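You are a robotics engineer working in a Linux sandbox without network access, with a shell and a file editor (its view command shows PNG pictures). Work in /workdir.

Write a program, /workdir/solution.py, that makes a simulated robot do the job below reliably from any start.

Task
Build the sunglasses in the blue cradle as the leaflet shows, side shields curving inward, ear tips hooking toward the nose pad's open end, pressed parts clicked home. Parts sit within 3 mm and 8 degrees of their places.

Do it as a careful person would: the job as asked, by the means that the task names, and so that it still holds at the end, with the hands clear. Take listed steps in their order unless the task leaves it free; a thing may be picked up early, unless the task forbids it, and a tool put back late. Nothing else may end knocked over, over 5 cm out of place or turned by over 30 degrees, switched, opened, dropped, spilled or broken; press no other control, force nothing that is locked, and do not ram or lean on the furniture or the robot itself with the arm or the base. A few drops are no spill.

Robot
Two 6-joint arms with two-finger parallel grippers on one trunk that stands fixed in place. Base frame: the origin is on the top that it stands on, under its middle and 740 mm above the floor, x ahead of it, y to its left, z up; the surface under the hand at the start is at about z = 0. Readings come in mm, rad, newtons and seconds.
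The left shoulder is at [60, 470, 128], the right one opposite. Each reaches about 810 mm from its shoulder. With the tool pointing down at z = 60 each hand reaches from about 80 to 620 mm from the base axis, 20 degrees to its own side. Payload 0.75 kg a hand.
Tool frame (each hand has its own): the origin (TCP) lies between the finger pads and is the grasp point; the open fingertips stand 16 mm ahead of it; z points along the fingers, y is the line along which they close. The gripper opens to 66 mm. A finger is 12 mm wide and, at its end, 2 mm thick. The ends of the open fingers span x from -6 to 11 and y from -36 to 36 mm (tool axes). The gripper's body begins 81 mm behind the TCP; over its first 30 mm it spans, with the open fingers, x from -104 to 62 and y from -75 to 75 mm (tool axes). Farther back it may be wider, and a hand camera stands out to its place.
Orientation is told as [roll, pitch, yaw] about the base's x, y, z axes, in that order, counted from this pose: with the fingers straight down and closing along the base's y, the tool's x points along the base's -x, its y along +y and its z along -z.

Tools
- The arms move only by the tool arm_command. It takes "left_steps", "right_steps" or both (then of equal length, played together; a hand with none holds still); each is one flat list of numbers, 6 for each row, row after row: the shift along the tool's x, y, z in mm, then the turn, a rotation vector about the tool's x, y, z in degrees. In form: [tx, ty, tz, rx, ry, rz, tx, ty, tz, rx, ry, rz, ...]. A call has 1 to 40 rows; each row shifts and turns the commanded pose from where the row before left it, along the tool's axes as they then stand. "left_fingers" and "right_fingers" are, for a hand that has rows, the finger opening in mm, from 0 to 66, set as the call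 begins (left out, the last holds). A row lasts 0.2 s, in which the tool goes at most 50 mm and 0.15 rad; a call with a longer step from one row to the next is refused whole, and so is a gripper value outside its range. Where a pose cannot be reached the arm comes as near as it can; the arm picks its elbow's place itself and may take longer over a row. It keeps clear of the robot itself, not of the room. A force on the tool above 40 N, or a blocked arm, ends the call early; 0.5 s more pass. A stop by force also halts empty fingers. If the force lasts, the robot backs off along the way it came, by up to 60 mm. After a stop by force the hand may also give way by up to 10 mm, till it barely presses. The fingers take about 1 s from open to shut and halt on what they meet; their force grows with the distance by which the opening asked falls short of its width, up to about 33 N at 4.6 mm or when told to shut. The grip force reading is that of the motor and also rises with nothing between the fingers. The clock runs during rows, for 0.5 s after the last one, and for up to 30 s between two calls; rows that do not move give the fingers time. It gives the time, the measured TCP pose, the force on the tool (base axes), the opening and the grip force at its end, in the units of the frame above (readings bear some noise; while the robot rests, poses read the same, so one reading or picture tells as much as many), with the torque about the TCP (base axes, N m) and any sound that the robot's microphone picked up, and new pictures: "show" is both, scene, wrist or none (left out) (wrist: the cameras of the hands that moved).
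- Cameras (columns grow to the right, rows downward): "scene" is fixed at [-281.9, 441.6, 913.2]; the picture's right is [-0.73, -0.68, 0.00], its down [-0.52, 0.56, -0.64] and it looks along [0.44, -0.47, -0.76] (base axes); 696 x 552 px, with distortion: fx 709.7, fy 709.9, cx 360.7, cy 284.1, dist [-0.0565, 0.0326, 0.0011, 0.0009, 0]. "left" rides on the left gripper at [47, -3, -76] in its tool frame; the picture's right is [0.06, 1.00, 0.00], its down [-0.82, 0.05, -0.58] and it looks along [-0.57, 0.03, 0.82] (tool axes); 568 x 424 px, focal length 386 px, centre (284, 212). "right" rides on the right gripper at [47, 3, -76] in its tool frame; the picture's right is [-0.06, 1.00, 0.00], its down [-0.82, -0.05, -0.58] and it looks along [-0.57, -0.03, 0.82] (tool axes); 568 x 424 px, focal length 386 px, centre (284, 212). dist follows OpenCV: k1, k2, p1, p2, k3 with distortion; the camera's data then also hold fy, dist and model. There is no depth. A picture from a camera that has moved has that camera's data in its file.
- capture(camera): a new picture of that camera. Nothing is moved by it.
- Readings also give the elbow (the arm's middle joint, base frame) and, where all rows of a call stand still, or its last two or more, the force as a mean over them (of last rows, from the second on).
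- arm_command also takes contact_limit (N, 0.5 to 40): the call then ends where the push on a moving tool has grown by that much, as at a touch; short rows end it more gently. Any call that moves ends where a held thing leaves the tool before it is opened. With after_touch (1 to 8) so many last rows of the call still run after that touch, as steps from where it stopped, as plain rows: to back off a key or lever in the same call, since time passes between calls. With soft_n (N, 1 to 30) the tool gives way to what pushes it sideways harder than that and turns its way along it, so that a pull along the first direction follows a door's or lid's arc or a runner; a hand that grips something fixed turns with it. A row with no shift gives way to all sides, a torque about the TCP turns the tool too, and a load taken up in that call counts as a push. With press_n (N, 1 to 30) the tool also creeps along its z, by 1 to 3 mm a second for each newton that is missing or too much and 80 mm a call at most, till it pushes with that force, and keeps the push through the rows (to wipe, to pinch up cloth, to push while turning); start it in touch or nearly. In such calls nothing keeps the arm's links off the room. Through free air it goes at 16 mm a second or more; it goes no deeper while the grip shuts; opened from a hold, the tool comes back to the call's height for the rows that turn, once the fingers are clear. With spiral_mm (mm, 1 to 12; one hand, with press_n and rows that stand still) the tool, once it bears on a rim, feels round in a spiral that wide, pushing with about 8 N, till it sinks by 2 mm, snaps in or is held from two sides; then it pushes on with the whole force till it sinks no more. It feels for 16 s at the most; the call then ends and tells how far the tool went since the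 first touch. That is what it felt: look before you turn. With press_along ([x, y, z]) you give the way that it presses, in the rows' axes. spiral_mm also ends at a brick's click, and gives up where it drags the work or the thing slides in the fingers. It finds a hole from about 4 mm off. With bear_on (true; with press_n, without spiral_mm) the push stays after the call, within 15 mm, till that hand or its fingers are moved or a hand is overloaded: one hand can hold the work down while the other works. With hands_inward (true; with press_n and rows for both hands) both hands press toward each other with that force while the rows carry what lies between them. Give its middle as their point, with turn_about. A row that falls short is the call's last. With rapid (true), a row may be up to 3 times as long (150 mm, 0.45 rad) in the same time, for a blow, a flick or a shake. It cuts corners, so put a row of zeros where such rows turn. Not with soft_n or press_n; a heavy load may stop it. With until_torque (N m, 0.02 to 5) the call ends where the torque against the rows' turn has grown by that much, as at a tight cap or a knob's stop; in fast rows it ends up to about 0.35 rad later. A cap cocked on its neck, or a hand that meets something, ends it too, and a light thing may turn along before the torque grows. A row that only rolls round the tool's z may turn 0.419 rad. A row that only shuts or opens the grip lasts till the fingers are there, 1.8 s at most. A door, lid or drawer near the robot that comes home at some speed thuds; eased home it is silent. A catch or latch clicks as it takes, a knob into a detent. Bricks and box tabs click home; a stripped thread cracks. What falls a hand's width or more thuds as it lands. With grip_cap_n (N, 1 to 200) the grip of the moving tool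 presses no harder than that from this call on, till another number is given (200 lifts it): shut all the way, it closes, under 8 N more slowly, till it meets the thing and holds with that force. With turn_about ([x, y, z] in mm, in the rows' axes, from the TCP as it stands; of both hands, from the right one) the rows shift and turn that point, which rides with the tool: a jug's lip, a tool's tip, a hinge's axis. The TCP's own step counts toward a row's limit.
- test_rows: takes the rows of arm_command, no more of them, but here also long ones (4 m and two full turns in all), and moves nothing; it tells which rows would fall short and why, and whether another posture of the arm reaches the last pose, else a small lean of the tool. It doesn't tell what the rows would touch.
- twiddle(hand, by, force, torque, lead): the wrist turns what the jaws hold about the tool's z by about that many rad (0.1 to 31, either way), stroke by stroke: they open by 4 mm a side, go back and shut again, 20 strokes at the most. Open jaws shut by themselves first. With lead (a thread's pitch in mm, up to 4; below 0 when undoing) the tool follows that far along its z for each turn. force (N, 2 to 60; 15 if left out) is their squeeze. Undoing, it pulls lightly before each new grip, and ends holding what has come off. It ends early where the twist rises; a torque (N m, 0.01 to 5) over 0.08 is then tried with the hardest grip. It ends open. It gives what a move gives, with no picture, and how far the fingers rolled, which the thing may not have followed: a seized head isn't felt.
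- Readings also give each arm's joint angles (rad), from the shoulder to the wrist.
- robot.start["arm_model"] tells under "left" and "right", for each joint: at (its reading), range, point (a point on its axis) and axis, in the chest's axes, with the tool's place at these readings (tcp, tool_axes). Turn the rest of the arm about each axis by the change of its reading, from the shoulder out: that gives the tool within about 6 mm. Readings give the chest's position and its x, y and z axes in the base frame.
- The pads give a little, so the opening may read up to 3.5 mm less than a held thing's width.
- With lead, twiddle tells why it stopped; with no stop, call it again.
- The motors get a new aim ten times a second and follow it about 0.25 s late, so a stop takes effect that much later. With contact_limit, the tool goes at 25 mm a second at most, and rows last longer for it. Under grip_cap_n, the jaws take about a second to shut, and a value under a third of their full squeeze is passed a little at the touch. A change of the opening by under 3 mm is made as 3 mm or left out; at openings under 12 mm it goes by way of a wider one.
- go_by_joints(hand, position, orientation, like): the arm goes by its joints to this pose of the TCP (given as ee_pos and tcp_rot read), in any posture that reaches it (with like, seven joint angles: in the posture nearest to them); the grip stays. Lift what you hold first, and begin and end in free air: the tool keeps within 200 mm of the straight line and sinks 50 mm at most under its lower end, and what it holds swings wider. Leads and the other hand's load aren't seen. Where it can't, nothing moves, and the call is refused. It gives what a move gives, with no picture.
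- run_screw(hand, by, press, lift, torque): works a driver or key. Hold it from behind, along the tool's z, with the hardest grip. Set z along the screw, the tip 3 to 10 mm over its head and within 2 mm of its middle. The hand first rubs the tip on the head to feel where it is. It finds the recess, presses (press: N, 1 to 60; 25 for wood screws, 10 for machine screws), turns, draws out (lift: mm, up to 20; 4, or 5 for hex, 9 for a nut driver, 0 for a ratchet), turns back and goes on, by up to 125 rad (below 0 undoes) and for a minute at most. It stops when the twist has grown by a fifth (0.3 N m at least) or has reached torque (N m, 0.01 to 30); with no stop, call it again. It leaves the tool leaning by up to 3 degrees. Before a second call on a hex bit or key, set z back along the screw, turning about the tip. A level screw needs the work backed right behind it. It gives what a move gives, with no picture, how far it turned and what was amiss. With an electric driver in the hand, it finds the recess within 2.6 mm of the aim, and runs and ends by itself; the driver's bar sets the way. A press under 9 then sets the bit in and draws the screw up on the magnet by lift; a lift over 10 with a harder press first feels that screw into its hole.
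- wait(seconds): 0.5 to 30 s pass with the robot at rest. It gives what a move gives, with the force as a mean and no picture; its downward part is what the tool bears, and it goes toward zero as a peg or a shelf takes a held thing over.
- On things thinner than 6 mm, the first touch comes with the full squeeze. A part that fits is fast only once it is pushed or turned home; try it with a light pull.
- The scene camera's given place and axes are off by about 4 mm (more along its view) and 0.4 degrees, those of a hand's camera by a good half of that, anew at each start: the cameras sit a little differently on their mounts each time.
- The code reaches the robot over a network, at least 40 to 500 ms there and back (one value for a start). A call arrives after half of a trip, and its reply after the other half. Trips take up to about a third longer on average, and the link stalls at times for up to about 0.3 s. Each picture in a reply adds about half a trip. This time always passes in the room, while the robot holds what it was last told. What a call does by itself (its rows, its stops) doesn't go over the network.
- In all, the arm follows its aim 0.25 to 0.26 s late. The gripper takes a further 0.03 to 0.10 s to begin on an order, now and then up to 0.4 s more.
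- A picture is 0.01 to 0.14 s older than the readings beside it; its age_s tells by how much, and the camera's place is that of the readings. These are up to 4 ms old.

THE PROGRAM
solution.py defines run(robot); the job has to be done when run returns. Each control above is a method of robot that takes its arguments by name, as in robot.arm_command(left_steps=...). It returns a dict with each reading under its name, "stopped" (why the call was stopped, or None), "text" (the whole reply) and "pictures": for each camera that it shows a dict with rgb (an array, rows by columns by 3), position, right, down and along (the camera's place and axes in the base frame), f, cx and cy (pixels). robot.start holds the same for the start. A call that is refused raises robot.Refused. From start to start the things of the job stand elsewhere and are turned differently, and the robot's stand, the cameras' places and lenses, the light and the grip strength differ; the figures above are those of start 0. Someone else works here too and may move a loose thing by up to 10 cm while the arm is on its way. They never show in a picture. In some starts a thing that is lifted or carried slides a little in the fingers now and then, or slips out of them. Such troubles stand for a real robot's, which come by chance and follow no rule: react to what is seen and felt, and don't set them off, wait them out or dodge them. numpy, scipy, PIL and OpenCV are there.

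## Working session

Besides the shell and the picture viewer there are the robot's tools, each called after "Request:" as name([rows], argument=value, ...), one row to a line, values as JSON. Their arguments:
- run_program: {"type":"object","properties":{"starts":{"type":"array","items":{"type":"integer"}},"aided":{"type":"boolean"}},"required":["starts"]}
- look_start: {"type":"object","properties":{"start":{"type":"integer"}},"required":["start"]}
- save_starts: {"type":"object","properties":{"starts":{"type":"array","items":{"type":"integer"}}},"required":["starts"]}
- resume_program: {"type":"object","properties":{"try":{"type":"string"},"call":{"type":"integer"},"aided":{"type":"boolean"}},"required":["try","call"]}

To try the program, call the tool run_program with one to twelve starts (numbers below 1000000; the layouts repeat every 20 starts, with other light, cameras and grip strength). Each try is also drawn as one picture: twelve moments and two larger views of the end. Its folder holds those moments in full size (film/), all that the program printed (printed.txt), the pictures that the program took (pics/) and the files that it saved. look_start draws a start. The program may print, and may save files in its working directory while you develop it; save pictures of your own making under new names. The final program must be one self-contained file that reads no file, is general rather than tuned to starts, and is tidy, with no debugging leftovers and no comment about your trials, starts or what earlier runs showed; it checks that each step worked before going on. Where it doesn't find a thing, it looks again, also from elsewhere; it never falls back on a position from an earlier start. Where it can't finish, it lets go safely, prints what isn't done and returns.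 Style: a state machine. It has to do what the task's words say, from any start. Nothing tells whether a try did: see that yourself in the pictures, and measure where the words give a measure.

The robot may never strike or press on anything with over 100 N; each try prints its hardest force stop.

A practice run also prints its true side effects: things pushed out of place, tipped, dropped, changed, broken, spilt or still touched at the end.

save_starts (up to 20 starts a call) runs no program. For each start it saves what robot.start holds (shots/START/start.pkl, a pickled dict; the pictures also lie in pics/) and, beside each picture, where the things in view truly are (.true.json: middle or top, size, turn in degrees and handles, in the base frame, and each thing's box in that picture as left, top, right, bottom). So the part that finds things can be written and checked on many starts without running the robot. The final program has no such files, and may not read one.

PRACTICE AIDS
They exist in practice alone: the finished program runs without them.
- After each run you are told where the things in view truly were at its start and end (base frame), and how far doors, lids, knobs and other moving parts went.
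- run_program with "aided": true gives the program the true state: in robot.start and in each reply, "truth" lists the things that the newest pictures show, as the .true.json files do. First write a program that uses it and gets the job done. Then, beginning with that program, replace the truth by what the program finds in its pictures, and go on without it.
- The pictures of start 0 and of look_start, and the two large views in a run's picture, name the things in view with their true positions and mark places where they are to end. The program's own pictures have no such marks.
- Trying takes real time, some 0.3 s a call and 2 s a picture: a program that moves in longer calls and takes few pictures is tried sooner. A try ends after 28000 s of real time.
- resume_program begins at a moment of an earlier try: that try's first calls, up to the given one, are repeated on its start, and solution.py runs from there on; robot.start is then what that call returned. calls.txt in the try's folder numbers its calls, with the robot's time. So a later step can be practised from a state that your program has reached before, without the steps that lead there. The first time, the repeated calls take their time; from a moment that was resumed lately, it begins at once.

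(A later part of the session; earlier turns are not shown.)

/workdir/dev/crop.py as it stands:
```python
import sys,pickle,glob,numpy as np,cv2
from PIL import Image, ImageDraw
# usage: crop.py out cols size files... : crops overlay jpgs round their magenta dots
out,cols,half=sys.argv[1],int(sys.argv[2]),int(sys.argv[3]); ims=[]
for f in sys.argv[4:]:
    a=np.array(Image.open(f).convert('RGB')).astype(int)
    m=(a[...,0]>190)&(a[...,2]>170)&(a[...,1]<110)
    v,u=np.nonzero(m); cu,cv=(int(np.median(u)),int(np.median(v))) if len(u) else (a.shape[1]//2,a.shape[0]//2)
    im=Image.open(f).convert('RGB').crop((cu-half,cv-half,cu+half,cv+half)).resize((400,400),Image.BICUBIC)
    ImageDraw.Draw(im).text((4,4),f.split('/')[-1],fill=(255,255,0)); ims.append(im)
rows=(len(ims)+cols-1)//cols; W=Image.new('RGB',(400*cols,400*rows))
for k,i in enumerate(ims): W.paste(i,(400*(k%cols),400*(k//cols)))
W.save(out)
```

```bash
cd /workdir && ls dev; cat dev/tr.py; cat src/d_arm.py
```

```text
ba.py
ba_state.pkl
col.py
crop.py
e1.py
e10.py
e2.py
e3.py
e4.py
e5.py
e6.py
e7.py
e8.py
e9.py
eng0.py
exp_base.py
fing.py
grid.py
lens_stats.py
lib.py
lib0.py
mk_loose.py
mont.py
par0.py
plans.sh
plot.py
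retries.py
slides.py
sub.py
t_board.py
t_cal.py
t_find.py
t_fr.py
t_hand.py
t_hand2.py
t_n.py
t_plan.py
t_rec.py
t_stiff.py
tr.py
trace.py
x1.py
x2.py
x3.py
x_askew.py
x_drop.py
x_lens.py
x_look.py
x_reach.py
x_wall.py
exec(open('/workdir/dev/lib.py').read())
_parts=leaflet_parts()
def shape_of(k):
    if k in (-1,1): return FINGERS[k]
    if k in globals(): return globals()[k]
    if k=='mat': return WALL
    return next(p.kind.shape for p in _parts if p.kind.shape.material==k)
def load_t(f):
    d=pickle.load(open(f,'rb'))
    p=Picture(dict(rgb=d['rgb'],f=d['f'],cx=d['c'][0]+.5,cy=d['c'][1]+.5),d['side'],None,d['gap'])
    return shape_of(d['shape']),d['guess'],d['spread'],View(p,d['camera'],[(shape_of(k),m) for k,m in d['others']]),d['result']


# ---------------------------------------------------------------- arms

TOUCH = 9.0         # N: a load that counts as having met something
FULL_GRIP = 200     # N: the cap that leaves the grip its whole force
ROW = 32.0          # mm: the most that the tool goes in one row


class Trouble(Exception):
    """A step did not work; the state machine recovers and tries again."""


class Arm:
    """One arm: its readings, the pose last commanded, and moves to true poses."""

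    def __init__(self, robot, name, calibration):
        self.robot, self.name, self.calibration = robot, name, calibration
        self.side = 1 if name == 'left' else -1
        self.clicks, self.opening, self.adrift, self.seated = 0, None, True, False
        self.take(robot.start)
        self.aim = self.reading

    def take(self, reply):
        roll, pitch, yaw = reply[self.name + '_tcp_rot']
        rotation = turn(yaw * Z) @ turn(pitch * Y) @ turn(roll * X) @ TOOL_DOWN
        self.reading = pose(rotation, reply[self.name + '_ee_pos'])
        self.gap, self.squeeze = reply[self.name + '_finger_gap'], reply[self.name + '_grasp_force']
        self.force = np.array(reply[self.name + '_force'], float)
        heard = [line for line in reply['text'].splitlines() if line.startswith('heard')]
        self.clicks += any('snap' in line or 'click' in line for line in heard)
        self.reply = reply

    def tool(self):
        return self.calibration.tool(self.side, self.reading)

    def error(self, tool, point=FINGERTIP):
        return apply(tool, point) - apply(self.tool(), point)

    def call(self, control, **arguments):
        try:
            self.take(getattr(self.robot, control)(**arguments))
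        except self.robot.Refused as refusal:
            raise Trouble(f'a move was refused: {refusal}') from refusal
        if self.reply['stopped'] or 'as far as the arm can' in self.reply['text']:
            self.aim, self.adrift = self.reading, True
            raise Trouble(f'a move ended early: {self.reply["stopped"] or "out of reach"}')

    def anchor(self):
        """Rows count from the commanded pose, which is only roughly known at the start and after
        a stop. In free air, a move to where it is thought to be sets it exactly."""
        m = self.aim[:3, :3] @ TOOL_DOWN
        angles = np.arctan2(m[2, 1], m[2, 2]), -np.arcsin(m[2, 0]), np.arctan2(m[1, 0], m[0, 0])
        with contextlib.suppress(self.robot.Refused):
            self.take(self.robot.go_by_joints(hand=self.name, position=self.aim[:3, 3].tolist(),
                                              orientation=np.array(angles).tolist(),
                                              like=np.array(self.reply[self.name + '_joint angles']).tolist()))
            self.adrift = bool(self.reply['stopped'])

    def rows(self, aims):
        """One row for each commanded pose, and the pose that they end at.
        What rounding takes from a row is added to the next."""
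        rows, aim = [], self.aim
        for wanted in aims:
            move = to_twist(inverse(aim) @ wanted)
            shifted, turned = move[:3].round(1), (move[3:] / DEG).round(2)
            rows += [*shifted.tolist(), *turned.tolist()]
            aim = aim @ pose(turn(turned * DEG), shifted)
        return {self.name + '_steps': rows}, aim

    def allows(self, posture):
        """Asks the robot whether it would go to a posture."""
        way = np.linspace(backward(self.side, self.aim), posture, 7)[1:]
        rows, _ = self.rows([forward(self.side, joints) for joints in way])
        return "robot's body" not in self.robot.test_rows(**rows)['text']

    def send(self, aims, **options):
        for first in range(0, len(aims), 40):
            rows, aim = self.rows(aims[first:first + 40])
            self.call('arm_command', **rows, **options)
            self.aim = aim

    def go(self, aim):
        """Commands a pose, along a straight line."""
        move = to_twist(inverse(self.aim) @ aim)
        count = int(max(size(move[:3]) / 6, size(move[3:]) / 0.05)) + 1
        self.send([blend(self.aim, aim, (k + 1) / count) for k in range(count)])

    def follow(self, postures):
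        """Goes by the joints through the postures, with a short rest at each."""
        joints, aims = backward(self.side, self.aim), []
        for posture in postures:
            posture = posture + JOINT_FRICTION * np.tanh((posture - joints) / 0.02)
            way = np.linspace(joints, posture, int(way_length(self.side, joints, posture) / ROW) + 2)
            aims += [forward(self.side, step) for step in (*way[1:], posture)]
            joints = posture
        self.send(aims)

    def grip(self, opening, squeeze=FULL_GRIP):
        if opening != self.opening:
            rows = 3 + int(abs(self.gap - opening) / 14) + 4 * (opening == 0)
            self.opening = opening
            self.send([self.aim] * rows, grip_cap_n=squeeze, **{self.name + '_fingers': float(opening)})

    def picture(self):
        self.send([self.aim], show='wrist')
        return Picture(self.reply['pictures'][self.name], self.side, self.reading, self.gap)

    def righted(self, aim, tool, point):
        """A commanded pose, turned about a point of the tool by what the true pose lacks."""
        missing = turn_vector(tool[:3, :3] @ self.tool()[:3, :3].T)
        gain = np.interp(size(missing), [0.4 * DEG, 1.5 * DEG], [0, 0.9])
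        return turned_about(apply(aim, point), gain * missing) @ aim

    def reach(self, tool, point=FINGERTIP):
        """One straight move that takes out what is missing to a true pose."""
        self.go(shift(self.error(tool, point)) @ self.righted(self.aim, tool, point))

    def sinking(self, point):
        """How far a point of the tool sinks for each rad of each joint."""
        joints = backward(self.side, self.reading)
        heights = [apply(forward(self.side, joints + step), point)[2] for step in 1e-4 * np.eye(6)]
        return (apply(self.reading, point)[2] - np.array(heights)) / 1e-4

    def lower(self, tool, point=FINGERTIP, way=-Z, stride=12.0, near=0.5, press=TOUCH, within=0.0):
        """Brings a point of the tool down near its true place, in steps that all go one way, since the
        joints stick when they turn back; so a large error is first taken out on a move upward.
        Ends early at a click or at a touch; within so many mm of the place it first presses.
        Takes the load off again, and gives the distance that is left.

        The joints are springs. Against a stop they are bent in the one way that pushes straight
        down, or the hand would drift sideways by millimetres and take the work along."""
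        error, missing = self.error(tool, point), size(turn_vector(tool[:3, :3] @ self.tool()[:3, :3].T))
        if stride > 3 and (size(np.cross(error, way)) > 3.5 or missing > 2.5 * DEG):
            self.reach(shift(-(max(error @ way, 0) + 10) * way) @ tool, point)
        free, blocked, moving, clicks = self.aim, 0.0, True, self.clicks
        for _ in range(120):
            error, sinking = self.error(tool, point), self.sinking(point)
            stiffness, ahead = 1 / (sinking @ (sinking / JOINT_STIFFNESS)), error @ way
            load, pressing = blocked * stiffness, ahead < within
            if ahead < near or self.clicks > clicks or load > (press if pressing else TOUCH) or self.force[2] > 36:
                break
            pushing = load > (1 if pressing else 4)
            step = min(4 / stiffness, 3.0) if pushing else np.clip(0.6 * ahead, 1.0 + 0.5 * near, stride)
            if not pushing:
                aside = beyond(error - ahead * way, 0.15 if moving else 0.7)
                free = shift(0.8 * aside) @ (self.righted(free, tool, point) if stride > 3 and moving else free)
            wanted = blocked + step * pushing
            free = shift((step - wanted + blocked) * way) @ free
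            self.go(forward(self.side, backward(self.side, free) + wanted * stiffness * sinking / JOINT_STIFFNESS))
            made = ahead - self.error(tool, point) @ way
            moving = made > 0.4 * step or self.force[2] < 6
            blocked = max(blocked + step - made, 0.0) * (self.force[2] >= 6) * (0.75 if made > 0.7 * step else 1)
            free = shift((wanted - blocked) * way) @ free
        if blocked > 0.5:
            self.go(free)
        return self.error(tool, point) @ way

    def rise(self, height):
        """Goes straight up, in small steps at first."""
        top = shift(0, 0, height) @ self.tool()
        turned = self.calibration.joints(self.side, top) - backward(self.side, self.reading)
        self.go(forward(self.side, backward(self.side, self.aim) + 2 * JOINT_FRICTION * np.tanh(turned / 0.01)))
        for _ in range(30):
            error = self.error(top)
            if error[2] < 4:
                break
            self.go(shift(*(0.7 * error[:2]), min(error[2] + 2, 4 + 0.8 * abs(height - error[2]), 17)) @ self.aim)


def way_length(side, start, end):
    """The length of the straight way between two postures, at the rate of its fastest stretch and with
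    turns counted as what they do to the gripper's corners."""
    tools = [forward(side, joints) for joints in np.linspace(start, end, 7)]
    moves = np.array([to_twist(inverse(a) @ b) for a, b in zip(tools, tools[1:])]) * len(tools[1:])
    shifts, turns = np.linalg.norm(moves.reshape(-1, 2, 3), axis=2).max(0)
    return max(shifts, 290 * turns, 350 * np.abs(end - start).max())
```

```bash
cd /workdir && grep -nE '^(== (pick|insert|set_down|free|put_aside|survey)|!!|DROP|MODE)|recognise|plan |touch' runs/046_start18/log.txt | cut -c1-150 | sed 's/ call=.*//' | tail -n +14 | head -60; cat dev/t_plan.py | head -40; cat dev/t_rec.py
```

```text
167:DROP yellow ear tip 0.7522801120639588 [206.93 126.14 124.77]
171:!! yellow ear tip: injected drop
178:== survey [yellow ear tip] t=299
213: recognise yellow [9] 2 lead 0.57 (array([201.7 , 157.63, 13.15]), 'tilt 90 yaw -8')
216: plan NONE
217:== free [yellow ear tip] t=369
218: touch left [208.88 153.11 17.92] [-24.25 14. 0. ] tilt 25
235: recognise yellow [9] 2 lead 0.75 (array([201.86, 157.48, 12.34]), 'tilt 91 yaw -8')
238: plan NONE
239:!! yellow ear tip: there is no way to grip it
242:== survey [yellow ear tip] t=436
274: recognise yellow [9] 2 lead 0.64 (array([200.91, 157.6 , 13.11]), 'tilt 91 yaw -7')
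277: plan NONE
278:== free [yellow ear tip] t=495
279: touch left [208.14 153.13 17.84] [-24.25 14. 0. ] tilt 25
296: recognise yellow [9] 2 lead 1.35 (array([200.31, 157.93, 12.92]), 'tilt 93 yaw -8')
299: plan NONE
300:!! yellow ear tip: there is no way to grip it
303:== survey [yellow ear tip] t=565
336: recognise yellow [9] 2 lead 0.83 (array([200.47, 158.04, 13.24]), 'tilt 93 yaw -9')
339: plan NONE
340:== free [yellow ear tip] t=626
341: touch left [207.58 153.39 17.13] [-24.25 14. 0. ] tilt 25
358: recognise yellow [9] 2 lead 0.80 (array([199.76, 157.39, 12.52]), 'tilt 94 yaw -7')
361: plan NONE
362:!! yellow ear tip: there is no way to grip it
365:== survey [yellow ear tip] t=693
399: recognise yellow [9] 2 lead 0.76 (array([200.75, 156.94, 12.67]), 'tilt 91 yaw -8')
402: plan NONE
403:== free [yellow ear tip] t=754
404: touch left [207.96 152.45 17.39] [-24.25 14. 0. ] tilt 25
421: recognise yellow [9] 2 lead 0.75 (array([200.74, 156.74, 12.69]), 'tilt 92 yaw -8')
424: plan NONE
425:!! yellow ear tip: there is no way to grip it
428:== survey [yellow ear tip] t=818
462: recognise yellow [9] 2 lead 0.69 (array([200.98, 156.65, 12.87]), 'tilt 92 yaw -8')
465: plan NONE
466:== free [yellow ear tip] t=882
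467: touch left [208.15 152.11 17.56] [-24.25 14. 0. ] tilt 25
478:!! yellow ear tip: it does not lie where it was put down
482:!! Not done: yellow ear tip, green ear tip
import os; os.environ['OMP_NUM_THREADS']=os.environ['OPENBLAS_NUM_THREADS']='1'
exec(open('/workdir/dev/lib.py').read())
class R:
    def test_rows(s,**k): return dict(text='')
    def __init__(s,n): s.start=pickle.load(open(f'/workdir/shots/{n}/start.pkl','rb'))
def build(n):
    pics,truth=load(n); W=World(R(n)); y0=np.mean([t['centre'][1] for t in truth if 'lens' in t['name']]); W.calibration.origin=shift(195,y0,0); W.board_found=True
    for a in W.arms: a.reading=pose(tool_rotation(0),(260,400*a.side,230))
    lf=[t for t in truth if 'leaflet' in t['name']][0]; W.leaflet=pose(turn((lf["yaw"]+90)*DEG*Z),(*lf["centre"][:2],0)); W.edges={1:y0+606,-1:620}
    for p in W.parts:
        if p.store is not None: p.carrier,p.local=W.board,p.store
    L=pickle.load(open('/workdir/data/loose.pkl','rb'))[n]
    sh=sorted([m for k,m in L if k=='shield'],key=lambda m:-m[1,3])
    for p,m in zip([p for p in W.parts if 'shield' in p.name],sh): p.carrier,p.local=W.board,m
    p=W.parts[2]; p.carrier,p.local=W.board,[m for k,m in L if k=='nose'][0]
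    return W
def tilt(t): return angle(t[:3,2],-Z)
def show(W,p,pl,dt):
    a,b=p.placed@pl.grasp.hand,pl.target@pl.grasp.hand
    return f"{p.name}:{pl.arm.name[0]} {'xyz'[np.abs(pl.grasp.pinch.axis).argmax()]}{pl.grasp.pinch.width:.0f} t{tilt(a)/DEG:.0f}>{tilt(b)/DEG:.0f} c{pl.cost:.0f}"+(f" [{dt:.0f}s]" if dt>1.5 else '')+('' if pl.symmetry is not None else f" REST tilt {angle(pl.target[:3,2],Z)/DEG:.0f}")+(' SYM' if pl.symmetry is not None and pl.symmetry is not p.kind.symmetries[0] else '')
if __name__=='__main__':
  for n in eval(sys.argv[1]):
    W=build(n); out=[]
    for p in W.parts:
        for k in range(4):
            t0=time.time(); pl=W.plan(p,p.placed,W.picks(p,p.placed))
            if not pl: out.append(p.name+':NONE'); break
            out.append(show(W,p,pl,time.time()-t0))
            if pl.symmetry is not None: break
            p.ride(W.board,pl.settled)
        p.carrier,p.local=W.frame,p.place
    print(n,' | '.join(out).replace('left ','l').replace('right ','r').replace(' temple','').replace(' ear tip','').replace(' pad',''),flush=True)
import os; os.environ['OMP_NUM_THREADS']=os.environ['OPENBLAS_NUM_THREADS']='1'
exec(open('/workdir/dev/lib.py').read())
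cv2.setNumThreads(1); ims=[]; rng=np.random.default_rng(1)
for s in eval(sys.argv[1]):
    pics,truth=load(s); replay(pics); y0=np.mean([t['centre'][1] for t in truth if 'lens' in t['name']])
    close=[p for p in pics if p.at is not None]
    for p,q in zip(close[::2],close[1::2]):
        t=min(truth,key=lambda t:size(t['centre']-p.at)); sh=shield_shape() if 'shield' in t['name'] else nose_shape()
        views=[]
        for x in (p,q):
            B=x.board; sc=[(BOARD,B),(FRAME,x.frame),(TABLE,np.eye(4)),(STANDS,np.eye(4)),*fingers_at(x.tool,x.gap)]
            for sd,(c1,c2) in ((1,('blue','yellow')),(-1,('red','green'))):
                sc+=[(lens_shape(),B@shift(-75,130*sd,21)),(temple_shape(c1),B@shift(35,135*sd,9)),(tip_shape(c2),B@shift(35,205*sd,15))]
            views.append(View(x,inverse(B)@x.camera,[(a,inverse(B)@b) for a,b in sc]))
        c=p.at-[195,y0,0]; floor=9 if (-120<c[0]<80 and abs(c[1])<250) else 0
        t0=time.time(); found=recognise(sh,c+np.r_[rng.normal(0,2.5,2),0],floor,views); m,P=found[0]
        alt=[f for f in found if size(turn_vector(f[1][:3,:3].T@P[:3,:3]))>.3]
        V=apply(P,sh.vertices)
        print(s,t['name'][-6:],'err',apply(P,sh.middle)-c,'tilt %.0f/%d'%(angle(P[:3,2],Z)/DEG,t['tilt']),'dyaw %.0f'%((np.arctan2(P[1,0],P[0,0])/DEG-t['yaw']-90+180)%360-180),'low %.1f'%V[:,2].min(),np.array(m),np.array(alt[0][0]) if alt else '','%.1fs'%(time.time()-t0),flush=True)
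        for v in views:
            sc=seen_from(v.camera,[(sh,P)]+v.others); im=overlay(v.picture,sc,[0]); u=(v.picture.project(apply(sc[0][1],[sh.middle]))[0]*2).astype(int)
            ims.append(label(im[u[1]-90:u[1]+90,u[0]-90:u[0]+90][::-1,::-1],s))
tile(ims,10,sys.argv[2])
```

```bash
cd /workdir/runs/046_start18 && sed -n 217,236p log.txt | cut -c1-220; ls o*rec* | sed -n 7,12p; python3 ../../dev/crop.py /tmp/m.png 4 170 $(ls o*rec* | sed -n 7,10p)
```

```text
== free [yellow ear tip] t=369 call=228 cpu=36 wall=19:51:11
 touch left [208.88 153.11 17.92] [-24.25 14. 0. ] tilt 25
 grip 0 -> 0.0
 travel left to [200. 158. 81.] err [0.8 -3.4 4.5]
 lower left 2.9 err [-0.14 0.2 ] rot [0.14 -0.02 -0.03] n 3 F [-1.3 -0.7 6.1] gap 0.0
 pic 48 L True [(0, 0.51, 111), (24, 0.68, 108), (50, 0.67, 108)] board [195.97 22.57] 0.4 frame [-0.37 0.54 0.02]
 lower left 0.7 err [-0.68 -1.17] rot [-0.74 0.3 0.03] n 2 F [-0.1 1.7 5.3] gap 0.0
 lower left 5.1 err [-0.46 0.95] rot [-0.52 0.44 0.05] n 7 F [0.2 4.9 4.3] gap 0.0
 steps -0.7,-0.9,-8.6/5 -0.2,-0.1,-7.0/6 -0.5,0.6,-5.9/9 -0.5,1.0,-5.6/10 -0.4,0.9,-5.5/8 -0.4,1.0,-4.9/13 -0.5,1.0,-5.1/4
 rise 30 n 4 worst [0.52 0.91] gap 0.0
 grip 66 -> 65.9
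== review [yellow ear tip] t=411 call=258 cpu=37 wall=19:52:04
 grip 66 -> 65.9
 travel left to [152. 96. 186.] err [1.4 -1.8 4.4]
 pic 49 L True [(0, 0.97, 437)] board [196.03 23.41] 0.4 frame [-0.23 0.16 0.09]
 travel left to [99. 205. 125.] err [-0.6 -2.1 4.5]
 pic 50 L True [(0, 0.82, 346)] board [196.1 22.84] 0.3 frame [-0.26 0.15 -0.04]
 sightings yellow [array([206., 156., 14.])]
 recognise yellow [9] 2 lead 0.75 (array([201.86, 157.48, 12.34]), 'tilt 91 yaw -8')
== choose [yellow ear tip] t=431 call=263 cpu=39 wall=19:52:26
o046_rec.jpg
o047_rec.jpg
o049_rec.jpg
o050_rec.jpg
o061_rec.jpg
o062_rec.jpg
```

View /tmp/m.png

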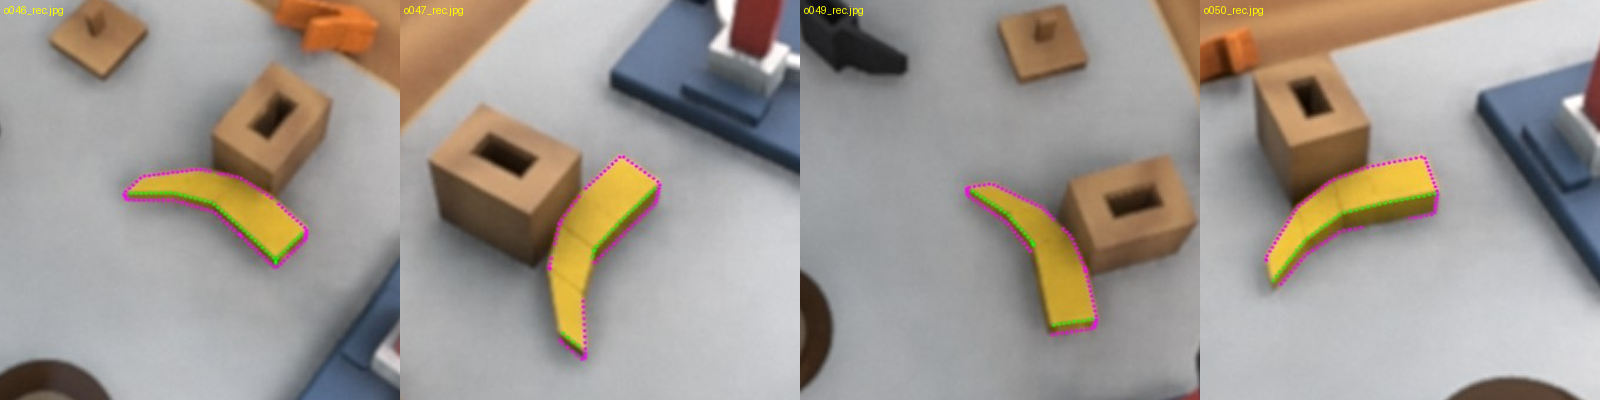

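```bash
cd /workdir && sed -n 1,175p src/b_vision.py
```

```text
# ---------------------------------------------------------------- pictures and edges

def cast(scene, rays):
    """What each camera ray meets first in a list of (shape, pose in the camera):
    its depth, the index in the list, the material and the surface normal."""
    depth, normal = np.full(len(rays), 1e4), np.zeros((len(rays), 3))
    body, material = np.full(len(rays), -1), np.full(len(rays), -1)
    directions = rays / np.linalg.norm(rays, axis=1, keepdims=True)
    for index, (shape, placed) in enumerate(scene):
        origin, local = inverse(placed)[:3, 3], rays @ placed[:3, :3]
        centres = apply(placed, shape.centres)
        near = (directions @ centres.T) ** 2 >= (centres ** 2).sum(1) - shape.radii ** 2
        for solid in np.nonzero(near.any(0))[0]:
            chosen, planes = np.nonzero(near[:, solid])[0], shape.planes[solid]
            slope = local[chosen] @ planes[:, :3].T
            slope[np.abs(slope) < 1e-12] = 1e-12
            reach = -(planes[:, :3] @ origin + planes[:, 3]) / slope
            entries = np.where(slope < 0, reach, -1e9)
            enter, leave = entries.max(1), np.where(slope > 0, reach, 1e9).min(1)
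            hit = (enter <= leave) & (enter > 0) & (enter < depth[chosen])
            met = chosen[hit]
            depth[met], body[met], material[met] = enter[hit], index, shape.materials[solid]
            normal[met] = planes[entries[hit].argmax(1), :3] @ placed[:3, :3].T
    return depth, body, material, normal


@dataclass
class Edges:
    """Visible edge samples of a shape: points in its frame, their normals in the picture,
    and the materials to either side."""
    points: np.ndarray
    normals: np.ndarray
    materials: np.ndarray

    def where(self, chosen):
        return Edges(self.points[chosen], self.normals[chosen], self.materials[chosen])

    @property
    def outline(self):
        return self.materials[:, 0] != self.materials[:, 1]


class Picture:
    """A hand camera's picture, with the readings of that hand."""

    def __init__(self, data, side, reading, gap):
        self.rgb = np.asarray(data['rgb'])[..., :3]
        self.smooth = cv2.GaussianBlur(np.sqrt(self.rgb.astype(np.float32)), (0, 0), 0.7)
        self.height, self.width = self.rgb.shape[:2]
        self.focal, self.centre = data['f'], np.array([data['cx'], data['cy']]) - 0.5
        self.side, self.reading, self.gap = side, reading, gap
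        self.camera, self.shows_board = None, False         # the camera's pose on the board

    def project(self, points):
        return points[:, :2] / np.maximum(points[:, 2:], 1) * self.focal + self.centre

    def rays(self, pixels):
        return np.c_[(np.asarray(pixels) - self.centre) / self.focal, np.ones(len(pixels))]

    def contains(self, pixels, border=4):
        return ((pixels > border) & (pixels < (self.width - 1 - border, self.height - 1 - border))).all(1)

    def edges(self, scene, index):
        shape, placed = scene[index]
        points = apply(placed, shape.points)
        pixels = self.project(points)
        along = self.project(points + 0.1 * shape.tangents @ placed[:3, :3].T) - pixels
        length = np.linalg.norm(along, axis=1)
        seen = (points[:, 2] > 15) & self.contains(pixels) & (length * points[:, 2] > 0.025 * self.focal)
        own, depth, pixels = shape.points[seen], points[seen, 2], pixels[seen]
        normals = along[seen] @ [[0, 1], [-1, 0]] / length[seen, None]
        probes = np.vstack([pixels + offset * normals for offset in (-0.3, 0.3, -2, 2)])
        met, body, material, facing = (a.reshape(4, len(own), *a.shape[1:]) for a in cast(scene, self.rays(probes)))
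        visible = ((np.abs(met[:2] - depth) < 1.2) & (body[:2] == index)).any(0) & (met[:2].min(0) > depth - 1.2)
        marked = (material[0] != material[1]) | ((facing[0] * facing[1]).sum(1) < 0.8) | (np.abs(met[0] - met[1]) > 3)
        clean = (material[:2] == material[2:]).all(0)
        return Edges(own, normals, material[:2].T).where(visible & marked & clean)

    def contrasts(self, edges):
        """The direction in colour of the step across each edge; zero where that is not known."""
        step = np.sqrt(PALETTE[edges.materials[:, 1]]) - np.sqrt(PALETTE[edges.materials[:, 0]])
        length = np.linalg.norm(step, axis=1, keepdims=True)
        known = (length > 1.5) & (edges.materials >= 0).all(1, keepdims=True)
        return known * step / np.maximum(length, 1e-6)

    def match(self, edges, placed, radius):
        """How far along its normal the picture shows each edge, and how clearly (0 to 1)."""
        count = len(edges.points)
        if not count:
            return np.zeros(0), np.zeros(0)
        pixels, normals = self.project(apply(placed, edges.points)), edges.normals
        steps = np.arange(-radius - 1, radius + 1.01, 0.5)
        profile = 0
        for aside in (-1, 0, 1):
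            grid = (pixels + aside * normals @ [[0, 1], [-1, 0]])[:, None] + steps[:, None] * normals[:, None]
            profile = profile + cv2.remap(self.smooth, grid.astype(np.float32), None, cv2.INTER_LINEAR,
                                          borderMode=cv2.BORDER_REPLICATE) / 3
        slope, steps = profile[:, 2:] - profile[:, :-2], steps[1:-1]
        strength, contrast = np.linalg.norm(slope, axis=2), self.contrasts(edges)
        agrees = ((slope * contrast[:, None]).sum(2) > 0.3 * strength) | ~contrast.any(1)[:, None]
        peak = np.pad((strength[:, 1:-1] >= strength[:, :-2]) & (strength[:, 1:-1] > strength[:, 2:]), ((0, 0), (1, 1)))
        merit = peak * agrees * np.sqrt(strength) * np.exp(-0.5 * (steps / (0.8 * radius)) ** 2)
        rows, best = np.arange(count), np.clip(merit.argmax(1), 1, len(steps) - 2)
        before, top, after = (strength[rows, best + k] for k in (-1, 0, 1))
        fine = np.clip(0.5 * (before - after) / np.minimum(before - 2 * top + after, -1e-6), -0.5, 0.5)
        return steps[best] + 0.5 * fine, (merit[rows, best] > 0) * np.clip((top - 0.08) / 0.6, 0, 1)

    def equations(self, edges, placed, radius, samples=50):
        """Normal equations for the twist, in the shape's own frame, that lays its edges on the picture's.
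        Neighbouring samples err alike, so all together count as no more than so many samples."""
        if radius > 3:
            edges = edges.where(edges.outline)
        offsets, clarity = self.match(edges, placed, radius)
        points = apply(placed, edges.points)
        gradient = np.c_[edges.normals, -(edges.normals * points[:, :2]).sum(1) / points[:, 2]]
        gradient = (gradient * self.focal / points[:, 2:]) @ placed[:3, :3]
        jacobian = np.c_[gradient, np.cross(edges.points, gradient)]
        weight = clarity ** 2 / (1 + (3 * offsets / radius) ** 2) * np.where(edges.outline, 1, 0.4)
        weight *= min(1, samples / max(weight.sum(), 1)) / (0.25 * radius) ** 2
        return jacobian.T @ (weight[:, None] * jacobian), jacobian.T @ (weight * offsets)

    def agreement(self, edges, placed, within=1.0):
        """For each edge sample, whether the picture shows it in its place."""
        offsets, clarity = self.match(edges, placed, 2)
        return (np.abs(offsets) < within) & (clarity > 0.1)

    def best_offset(self, edges, placed, reach, turns=(0,), scales=(1,)):
        """Searches the picture for an outline; gives the pixels where its samples fit best."""
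        contrast = self.contrasts(edges).astype(np.float32)
        pixels = self.project(apply(placed, edges.points))
        slack, half = 20, int(reach) // 2
        border = 2 * (half + slack) + 2
        blurred = cv2.GaussianBlur(self.smooth, (0, 0), 2.0)
        dx, dy = (np.pad(cv2.Sobel(blurred, cv2.CV_32F, *order) / 8, ((border, border), (border, border), (0, 0)))
                  [::2, ::2] for order in ((1, 0), (0, 1)))
        useful = np.nonzero(contrast.any(1))[0]
        useful = useful[np.unique(np.round(pixels[useful] / 5), axis=0, return_index=True)[1]]
        if len(useful) < 6:
            return pixels
        maps = []
        for k in useful:
            u, v = np.round((pixels[k] + border) / 2).astype(int)
            window = np.s_[v - half - slack:v + half + slack + 1, u - half - slack:u + half + slack + 1]
            maps.append(np.clip((dx[window] * edges.normals[k, 0] + dy[window] * edges.normals[k, 1]) @ contrast[k],
                                -0.15, 0.35))
        middle, best = pixels[useful].mean(0), (-np.inf, pixels)
        for rotation, scale in itertools.product(turns, scales):
            moved = (pixels - middle) @ turn(rotation * Z)[:2, :2].T * scale + middle
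            starts = np.clip(np.round((moved - pixels)[useful] / 2).astype(int), -slack, slack) + slack
            total = sum(m[v:v + 2 * half + 1, u:u + 2 * half + 1] for m, (u, v) in zip(maps, starts))
            if total.max() > best[0]:
                row, column = np.unravel_index(total.argmax(), total.shape)
                best = total.max(), moved + 2 * (np.array([column, row]) - half)
        return best[1]

    def point_equations(self, own, placed, pixels, spread):
        """Normal equations for the twist that brings a shape's points to the given pixels."""
        points = apply(placed, own)
        matrix, vector = np.zeros((6, 6)), np.zeros(6)
        for axis in (0, 1):
            gradient = np.c_[np.tile(np.eye(2)[axis], (len(own), 1)), -points[:, axis] / points[:, 2]]
            gradient = (gradient * self.focal / points[:, 2:]) @ placed[:3, :3]
            jacobian = np.c_[gradient, np.cross(own, gradient)]
            matrix += jacobian.T @ jacobian
            vector += jacobian.T @ (pixels - self.project(points))[:, axis]
        return matrix / (len(own) * spread ** 2), vector / (len(own) * spread ** 2)

    def silhouette(self, scene, scale=1.0, corner=(0, 0), extent=None):
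        """The pixels that a scene covers, in a window of the picture drawn at a scale."""
        width, height = extent or (self.width, self.height)
        mask = np.zeros((height, width), np.uint8)
        for shape, placed in scene:
            for corners in shape.corners:
```

```bash
cd /workdir && sed -n 125,235p src/a_geometry.py; cat dev/lib.py | head -30
```

```text
def tube(outer0, outer1, inner0, inner1, material):
    def wall(outer, inner, k):
        return np.array([outer[k], outer[k - 1], inner[k - 1], inner[k]])
    return [loft(wall(outer0, inner0, k), wall(outer1, inner1, k), material) for k in range(4)]


def ring(y, profile, material, count=28):
    r, z = np.array(profile, float).T
    cuts = [np.c_[r * np.cos(a), y + r * np.sin(a), z] for a in np.linspace(0, 2 * np.pi, count + 1)]
    return [loft(a, b, material, 'j') for a, b in zip(cuts, cuts[1:])]


def disc(x, y, radius, z0, z1, material, edges='fs', count=40):
    a = np.arange(count) * 2 * np.pi / count
    rims = [np.c_[x + radius * np.cos(a), y + radius * np.sin(a), np.full(count, z)] for z in (z0, z1)]
    return loft(*rims, material, edges)


def faces(points):
    """The planes of a convex hull, as rows of outward normal and offset."""
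    return np.unique(ConvexHull(points).equations.round(5), axis=0)


def distinct(directions):
    """The three axes, and those of the directions that differ from all before them."""
    kept = np.eye(3)
    for direction in directions:
        if np.abs(kept @ direction).max() < np.cos(0.15):
            kept = np.vstack([kept, direction])
    return kept


class Shape:
    """Convex solids, with their face planes and with samples along their visible edges."""

    def __init__(self, solids, spacing=1.5, is_round=False):
        self.solids, self.corners, self.is_round = solids, [corners for corners, _, _ in solids], is_round
        self.materials = [MATERIALS.index(material) for _, material, _ in solids]
        self.material, self.vertices = solids[0][1], np.vstack(self.corners)
        self.centres = np.array([c.mean(0) for c in self.corners])
        self.radii = np.array([np.linalg.norm(c - c.mean(0), axis=1).max() for c in self.corners])
        self.planes = [faces(c) for c in self.corners]
        self.starts = np.cumsum([0] + [len(c) for c in self.corners[:-1]])
        self.middle = (self.vertices.min(0) + self.vertices.max(0)) / 2
        self.radius = np.linalg.norm(self.vertices - self.middle, axis=1).max()
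        samples = [np.zeros((0, 6))]
        for corners, _, edges in solids:
            n = len(corners) // 2
            pairs = dict(f=[(k, (k + 1) % n) for k in range(n)],
                         s=[(n + k, n + (k + 1) % n) for k in range(n)],
                         j=[(k, n + k) for k in range(n)])
            for i, j in itertools.chain(*(pairs[kind] for kind in edges)):
                run = corners[j] - corners[i]
                if size(run) > 0.8:
                    count = int(np.clip(round(size(run) / spacing), 1, 120))
                    shares = (np.arange(count)[:, None] + 0.5) / count
                    samples.append(np.c_[corners[i] + shares * run, np.tile(unit(run), (count, 1))])
        self.points, self.tangents = np.hsplit(np.vstack(samples), 2)

    def weight(self):
        """The centre of gravity."""
        return np.average(self.centres, axis=0, weights=[ConvexHull(c).volume for c in self.corners])

    def resting_faces(self):
        """The outward normals of the sides on which the shape lies without tipping."""
        planes, stable = faces(self.vertices), []
        for normal, offset in zip(planes[:, :3], planes[:, 3]):
            height = -(normal @ self.weight + offset)
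            slant = np.sqrt(np.maximum(1 - (planes[:, :3] @ normal) ** 2, 0))
            others = slant > 0.03
            inside = -(planes[others, :3] @ (self.weight + height * normal) + planes[others, 3]) / slant[others]
            if inside.min() > 0.15 * height and all(angle(normal, known) > 0.2 for known in stable):
                stable.append(normal)
        return stable

    def falls_back(self, face, down):
        """Whether the shape, let go with this direction down, surely settles on that face."""
        tipped = turn_vector(turn_between(face, down))
        tipped *= 1 + 10 * DEG / max(size(tipped), 1e-6)
        heights = [((self.vertices - self.weight) @ turn(share * tipped) @ face).max() for share in (0, 0.5, 0.9, 1)]
        return bool((np.diff(heights) >= 0).all())

    def axes(self):
        """The directions of its faces."""
        return distinct(np.vstack(self.planes)[:, :3])

    def runs(self):
        """The directions of the edges that join the outlines of its first solids."""
        return distinct([unit(run) for c in self.corners[:2] for run in c[len(c) // 2:] - c[:len(c) // 2]])

    def squashed(self, middle, axis, share):
        """The shape with only this share of its width along an axis."""
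        return Shape([(c - (1 - share) * np.outer((c - middle) @ axis, axis), *rest) for c, *rest in self.solids], 1.0)

    def spans(self, placed, axes):
        """Where each solid begins and ends along each axis."""
        along = apply(placed, self.vertices) @ axes.T
        return np.minimum.reduceat(along, self.starts), np.maximum.reduceat(along, self.starts)


def gap_between(movers, scene, enough=30.0):
    """A lower bound on the distance between two lists of (shape, pose); below 0 where they overlap."""
    for (first, here), (second, there) in itertools.product(movers, scene):
        if size(apply(here, first.middle) - apply(there, second.middle)) - first.radius - second.radius < enough:
            crossed = np.cross((first.runs @ here[:3, :3].T)[:, None], there[:3, :3].T).reshape(-1, 3)
            axes = np.vstack([first.axes @ here[:3, :3].T, second.axes @ there[:3, :3].T,
import glob,pickle,sys,time,types
_src=''.join(open(f).read() for f in sorted(glob.glob('/workdir/src/[a-f]_*.py')))
exec(compile(_src,'/tmp/all.py','exec'),globals()); open('/tmp/all.py','w').write(_src)
np.set_printoptions(precision=2,suppress=True,linewidth=200)
def load(s):
    out,truth=pickle.load(open(f'/workdir/data/d{s}.pkl','rb')); pics=[]
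    for d in out:
        p=Picture(dict(rgb=d['rgb'],f=d['f'],cx=d['c'][0]+.5,cy=d['c'][1]+.5),d['side'],d['reading'],d['gap'])
        p.tool,p.camera,p.board,p.frame,p.tag,p.at=d['tool'],d['camera'],d['board'],d['frame'],d['tag'],d.get('at'); pics.append(p)
    return pics,truth
def overlay(pic,scene,ks=None,z=2):
    im=cv2.resize(np.ascontiguousarray(pic.rgb),None,fx=z,fy=z,interpolation=cv2.INTER_CUBIC)
    for k in (ks if ks is not None else range(len(scene))):
        e=pic.edges(scene,k)
        for p,o in zip(pic.project(apply(scene[k][1],e.points)),e.outline):
            cv2.circle(im,tuple(int(v) for v in ((p+.5)*z-.5)*16),12,(255,0,255) if o else (0,255,0),-1,cv2.LINE_AA,4)
    return im
def tile(ims,cols,name):
    h=max(i.shape[0] for i in ims); w=max(i.shape[1] for i in ims); rows=-(-len(ims)//cols)
    W=np.zeros((h*rows,w*cols,3),np.uint8)
    for k,i in enumerate(ims): W[h*(k//cols):h*(k//cols)+i.shape[0],w*(k%cols):w*(k%cols)+i.shape[1]]=i
    cv2.imwrite(name,W[...,::-1],[1,90])
def label(im,t):
    im=np.ascontiguousarray(im); cv2.putText(im,str(t),(3,12),0,.42,(255,255,0),1,cv2.LINE_AA); return im
def stored(B):
    sc=[]
    for sd,(c1,c2) in ((1,('blue','yellow')),(-1,('red','green'))):
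        sc+=[(lens_shape(),B@shift(-75,130*sd,21)),(temple_shape(c1),B@shift(35,135*sd,9)),(tip_shape(c2),B@shift(35,205*sd,15))]
    return sc
def replay(pics):
```

```bash
cd /workdir && sed -n 30,60p dev/lib.py; ls runs/046_start12/pics | sed -n '1,4p;60,72p'; cat runs/046_start12/pics/$(ls runs/046_start12/pics | grep json | grep -v true | sed -n 35p); sed -n 180,339p src/b_vision.py
```

```text
def replay(pics):
    cal=Calibration()
    pics.sort(key=lambda p:p.at is not None)
    for k,p in enumerate(pics):
        if p.tag=='s0':
            cal.see_fingers(p)
            if k==0: cal.place_board(guess_board(p,cal.tool(p.side,p.reading)@cal.mount(p.side)))
        cal.see_board(p,stored(IDENTITY),[]); p.board,p.frame=cal.board(),cal.frame(); p.mount=cal.mount(p.side)
    return cal
def view_of(p,extra=()):
    B=p.board
    return View(p,p.camera,[(BOARD,IDENTITY),(FRAME,inverse(B)@p.frame),(TABLE,inverse(B)),(STANDS,inverse(B)),*fingers_at(p.camera@inverse(p.mount),p.gap),*stored(IDENTITY),*extra])
000_left.json
000_left.png
000_right.json
000_right.png
119_right.png
121_right.json
121_right.png
124_right.json
124_right.png
129_right.json
129_right.png
132_right.json
132_right.png
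136_left.json
136_left.png
139_left.json
139_left.png
{"position": [209.8, 47.5, 338.5], "right": [-0.3107, 0.9501, 0.0265], "down": [0.9506, 0.3106, 0.0087], "along": [0.0001, 0.028, -0.9996], "f": 385.8, "cx": 284.0, "cy": 212.0, "age_s": 0.046}                    pixels = (self.project(np.vstack([front, *cuts])) - corner + 0.5) * scale - 0.5
                    hull = cv2.convexHull(np.round(pixels * 8).astype(np.int32))
                    cv2.fillConvexPoly(mask, hull, 1, shift=3)
        return mask > 0


def seen_from(camera, scene):
    view = inverse(camera)
    return [(shape, view @ placed) for shape, placed in scene]


# ---------------------------------------------------------------- calibration

class Calibration:
    """A Kalman filter over what the readings do not tell: for each arm the zeros of its joints,
    the seat of its camera and the play that is left, and the places of board and frame."""
    JOINTS, SEAT, PLAY = ({1: slice(k, k + 6), -1: slice(k + 18, k + 24)} for k in (0, 6, 12))
    BOARD, FRAME = slice(36, 42), slice(42, 48)
    PLAY_SPREAD = np.array([0.4, 0.4, 0.4, 0.004, 0.004, 0.003])
    BOARD_SPREAD = np.array([50, 50, 0.2, 1e-4, 1e-4, 0.2])

    def __init__(self):
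        arm = np.r_[0.025, 0.02, 0.02, 0.05, 0.04, 0.04, 1.5, 1.5, 2.2, [0.005] * 3, self.PLAY_SPREAD]
        spread = np.r_[arm, arm, self.BOARD_SPREAD, 0.3, 0.3, 0.05, 1e-4, 1e-4, 0.005]
        self.state, self.covariance = np.zeros(48), np.diag(spread ** 2)
        self.origin = np.eye(4)
        self.posture = {}

    def tool(self, side, reading, state=None):
        """Where the tool truly is at a reading."""
        state = self.state if state is None else state
        return forward(side, backward(side, reading) + state[self.JOINTS[side]]) @ from_twist(state[self.PLAY[side]])

    def joints(self, side, tool):
        """The joint readings at which the tool truly has this pose."""
        return backward(side, tool @ inverse(from_twist(self.state[self.PLAY[side]]))) - self.state[self.JOINTS[side]]

    def mount(self, side, state=None):
        return MOUNTS[side] @ from_twist((self.state if state is None else state)[self.SEAT[side]])

    def board(self, state=None):
        return self.origin @ from_twist((self.state if state is None else state)[self.BOARD])

    def frame(self, state=None):
        return self.board(state) @ from_twist((self.state if state is None else state)[self.FRAME])

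    def loosen(self, block, spread):
        self.covariance[block, block] += np.diag(np.square(spread))

    def after_contact(self, slide=1.0):
        """A push may have shifted the board on the table and the frame in its cradle."""
        self.loosen(self.BOARD, [slide, slide, 0, 0, 0, slide / 200])
        self.loosen(self.FRAME, [0.3, 0.3, 0, 0, 0, 0.004])

    def moved(self, side, reading):
        """The play found in one posture says less about another, the more the two differ."""
        joints, block = backward(side, reading), self.PLAY[side]
        kept = 0.9 * np.exp(-size(joints - self.posture.get(side, joints)) / 0.5)
        self.posture[side] = joints
        self.state[block] *= kept
        self.covariance[block] *= kept
        self.covariance[:, block] *= kept
        self.loosen(block, self.PLAY_SPREAD * np.sqrt(1 - kept ** 2))

    def in_camera(self, picture, state):
        """The poses of board, frame and tool in a picture's camera."""
        hand = inverse(self.mount(picture.side, state))
        view = hand @ inverse(self.tool(picture.side, picture.reading, state))
        return dict(board=view @ self.board(state), frame=view @ self.frame(state), hand=hand)

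    def jacobians(self, picture, state):
        at = self.in_camera(picture, state)
        result = {name: np.zeros((6, 48)) for name in at}
        for k in np.r_[self.JOINTS[picture.side], self.SEAT[picture.side], self.PLAY[picture.side], 36:48]:
            nudged = self.in_camera(picture, state + 1e-4 * np.eye(48)[k])
            for name in at:
                result[name][:, k] = to_twist(inverse(at[name]) @ nudged[name]) / 1e-4
        return result

    def solve(self, state, jacobians, equations):
        """One Gauss-Newton step from state, for equations given as (carrier, matrix, vector)."""
        information = np.linalg.inv(self.covariance)
        vector = information @ (self.state - state)
        for name, matrix, part in equations:
            information = information + jacobians[name].T @ matrix @ jacobians[name]
            vector = vector + jacobians[name].T @ part
        covariance = np.linalg.inv(information)
        return state + covariance @ vector, (covariance + covariance.T) / 2

    def see_fingers(self, picture):
        """Finds the camera's seat from the outline of the open fingers."""
        state = self.state
        jacobians = self.jacobians(picture, state)
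        for radius in (0, 6, 4, 3, 2, 2):
            hand = self.in_camera(picture, state)['hand']
            scene = fingers_at(hand, picture.gap)
            found = [picture.edges(scene, k) for k in (0, 1)]
            edges = Edges(np.vstack([e.points + [0, s * picture.gap / 2, 0] for e, s in zip(found, (-1, 1))]),
                          np.vstack([e.normals for e in found]), np.vstack([e.materials for e in found]))
            edges = edges.where(edges.outline)
            edges.materials[edges.materials < 0] = MATERIALS.index('mat')
            if radius:
                equations = picture.equations(edges, hand, radius, 20)
            else:
                pixels = picture.best_offset(edges, hand, 24, scales=(0.96, 0.98, 1, 1.02, 1.04))
                equations = picture.point_equations(edges.points, hand, pixels, 1.0)
            state, covariance = self.solve(state, jacobians, [('hand', *equations)])
        fits = picture.agreement(edges, self.in_camera(picture, state)['hand']).mean() > 0.7
        if fits:
            self.state, self.covariance = state, covariance
        return fits

    def fit_board(self, picture, standing, held, search):
        """Fits the edges of board and frame, first searching so many pixels around. Gives the share
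        of their outline that then agrees, its number of samples, the state and the covariance."""
        state, names = self.state, ('board', 'frame')
        for radius in ((0, 8, 6, 4, 3, 2, 2) if search else (5, 3, 2, 2)):
            at = self.in_camera(picture, state)
            if radius not in (2, 4, 6):
                scene = [(BOARD, at['board']), (FRAME, at['frame']), *fingers_at(at['hand'], picture.gap),
                         *seen_from(inverse(at['board']), standing), *seen_from(inverse(at['hand']), held)]
                edges = {name: picture.edges(scene, k) for k, name in enumerate(names)}
                jacobians = self.jacobians(picture, state)
                if sum(e.outline.sum() for e in edges.values()) < 20:
                    return 0.0, 0, self.state, self.covariance
            if radius:
                equations = [(name, *picture.equations(edges[name], at[name], radius)) for name in names]
            else:
                both = Edges(*(np.vstack([getattr(e, field) for e in edges.values()])
                               for field in ('points', 'normals', 'materials')))
                pixels = picture.best_offset(both, at['board'], search, np.arange(-4, 5, 2) * DEG * search / 50,
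                                             1 + np.array([-0.04, 0, 0.04]) * search / 50)
                equations = [('board', *picture.point_equations(both.points, at['board'], pixels, 1.0))]
            state, covariance = self.solve(state, jacobians, equations)
        at = self.in_camera(picture, state)
        agreed = np.hstack([picture.agreement(e.where(e.outline), at[name]) for name, e in edges.items()])
        return agreed.mean(), len(agreed), state, covariance

    def see_board(self, picture, standing, held):
        """Takes a picture into the filter, given what stands around (poses on the board) and what the
        hand holds (poses in the tool). Searches wider, and lets the board have slid, only where it must."""
        self.moved(picture.side, picture.reading)
        before, best = self.covariance, (0.55, None)
        for search, slide, doubt in ((0, 0, 0), (24, 0, 0.05), (50, 6, 0.12)):
            self.covariance = before.copy()
            self.loosen(self.BOARD, [slide, slide, 0, 0, 0, slide / 200])
            share, count, *estimate = self.fit_board(picture, standing, held, search)
            if share - doubt > best[0]:
                best = share - doubt, estimate
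            if not count or best[0] > 0.75:
                break
        self.state, self.covariance = best[1] or (self.state, before)
        picture.shows_board = best[1] is not None
        picture.camera = inverse(self.in_camera(picture, self.state)['board'])

    def place_board(self, placed):
        """Forgets where the board was and starts from a guess."""
        self.origin, self.state[self.BOARD] = placed, 0
        self.covariance[self.BOARD], self.covariance[:, self.BOARD] = 0, 0
        self.loosen(self.BOARD, self.BOARD_SPREAD)
```

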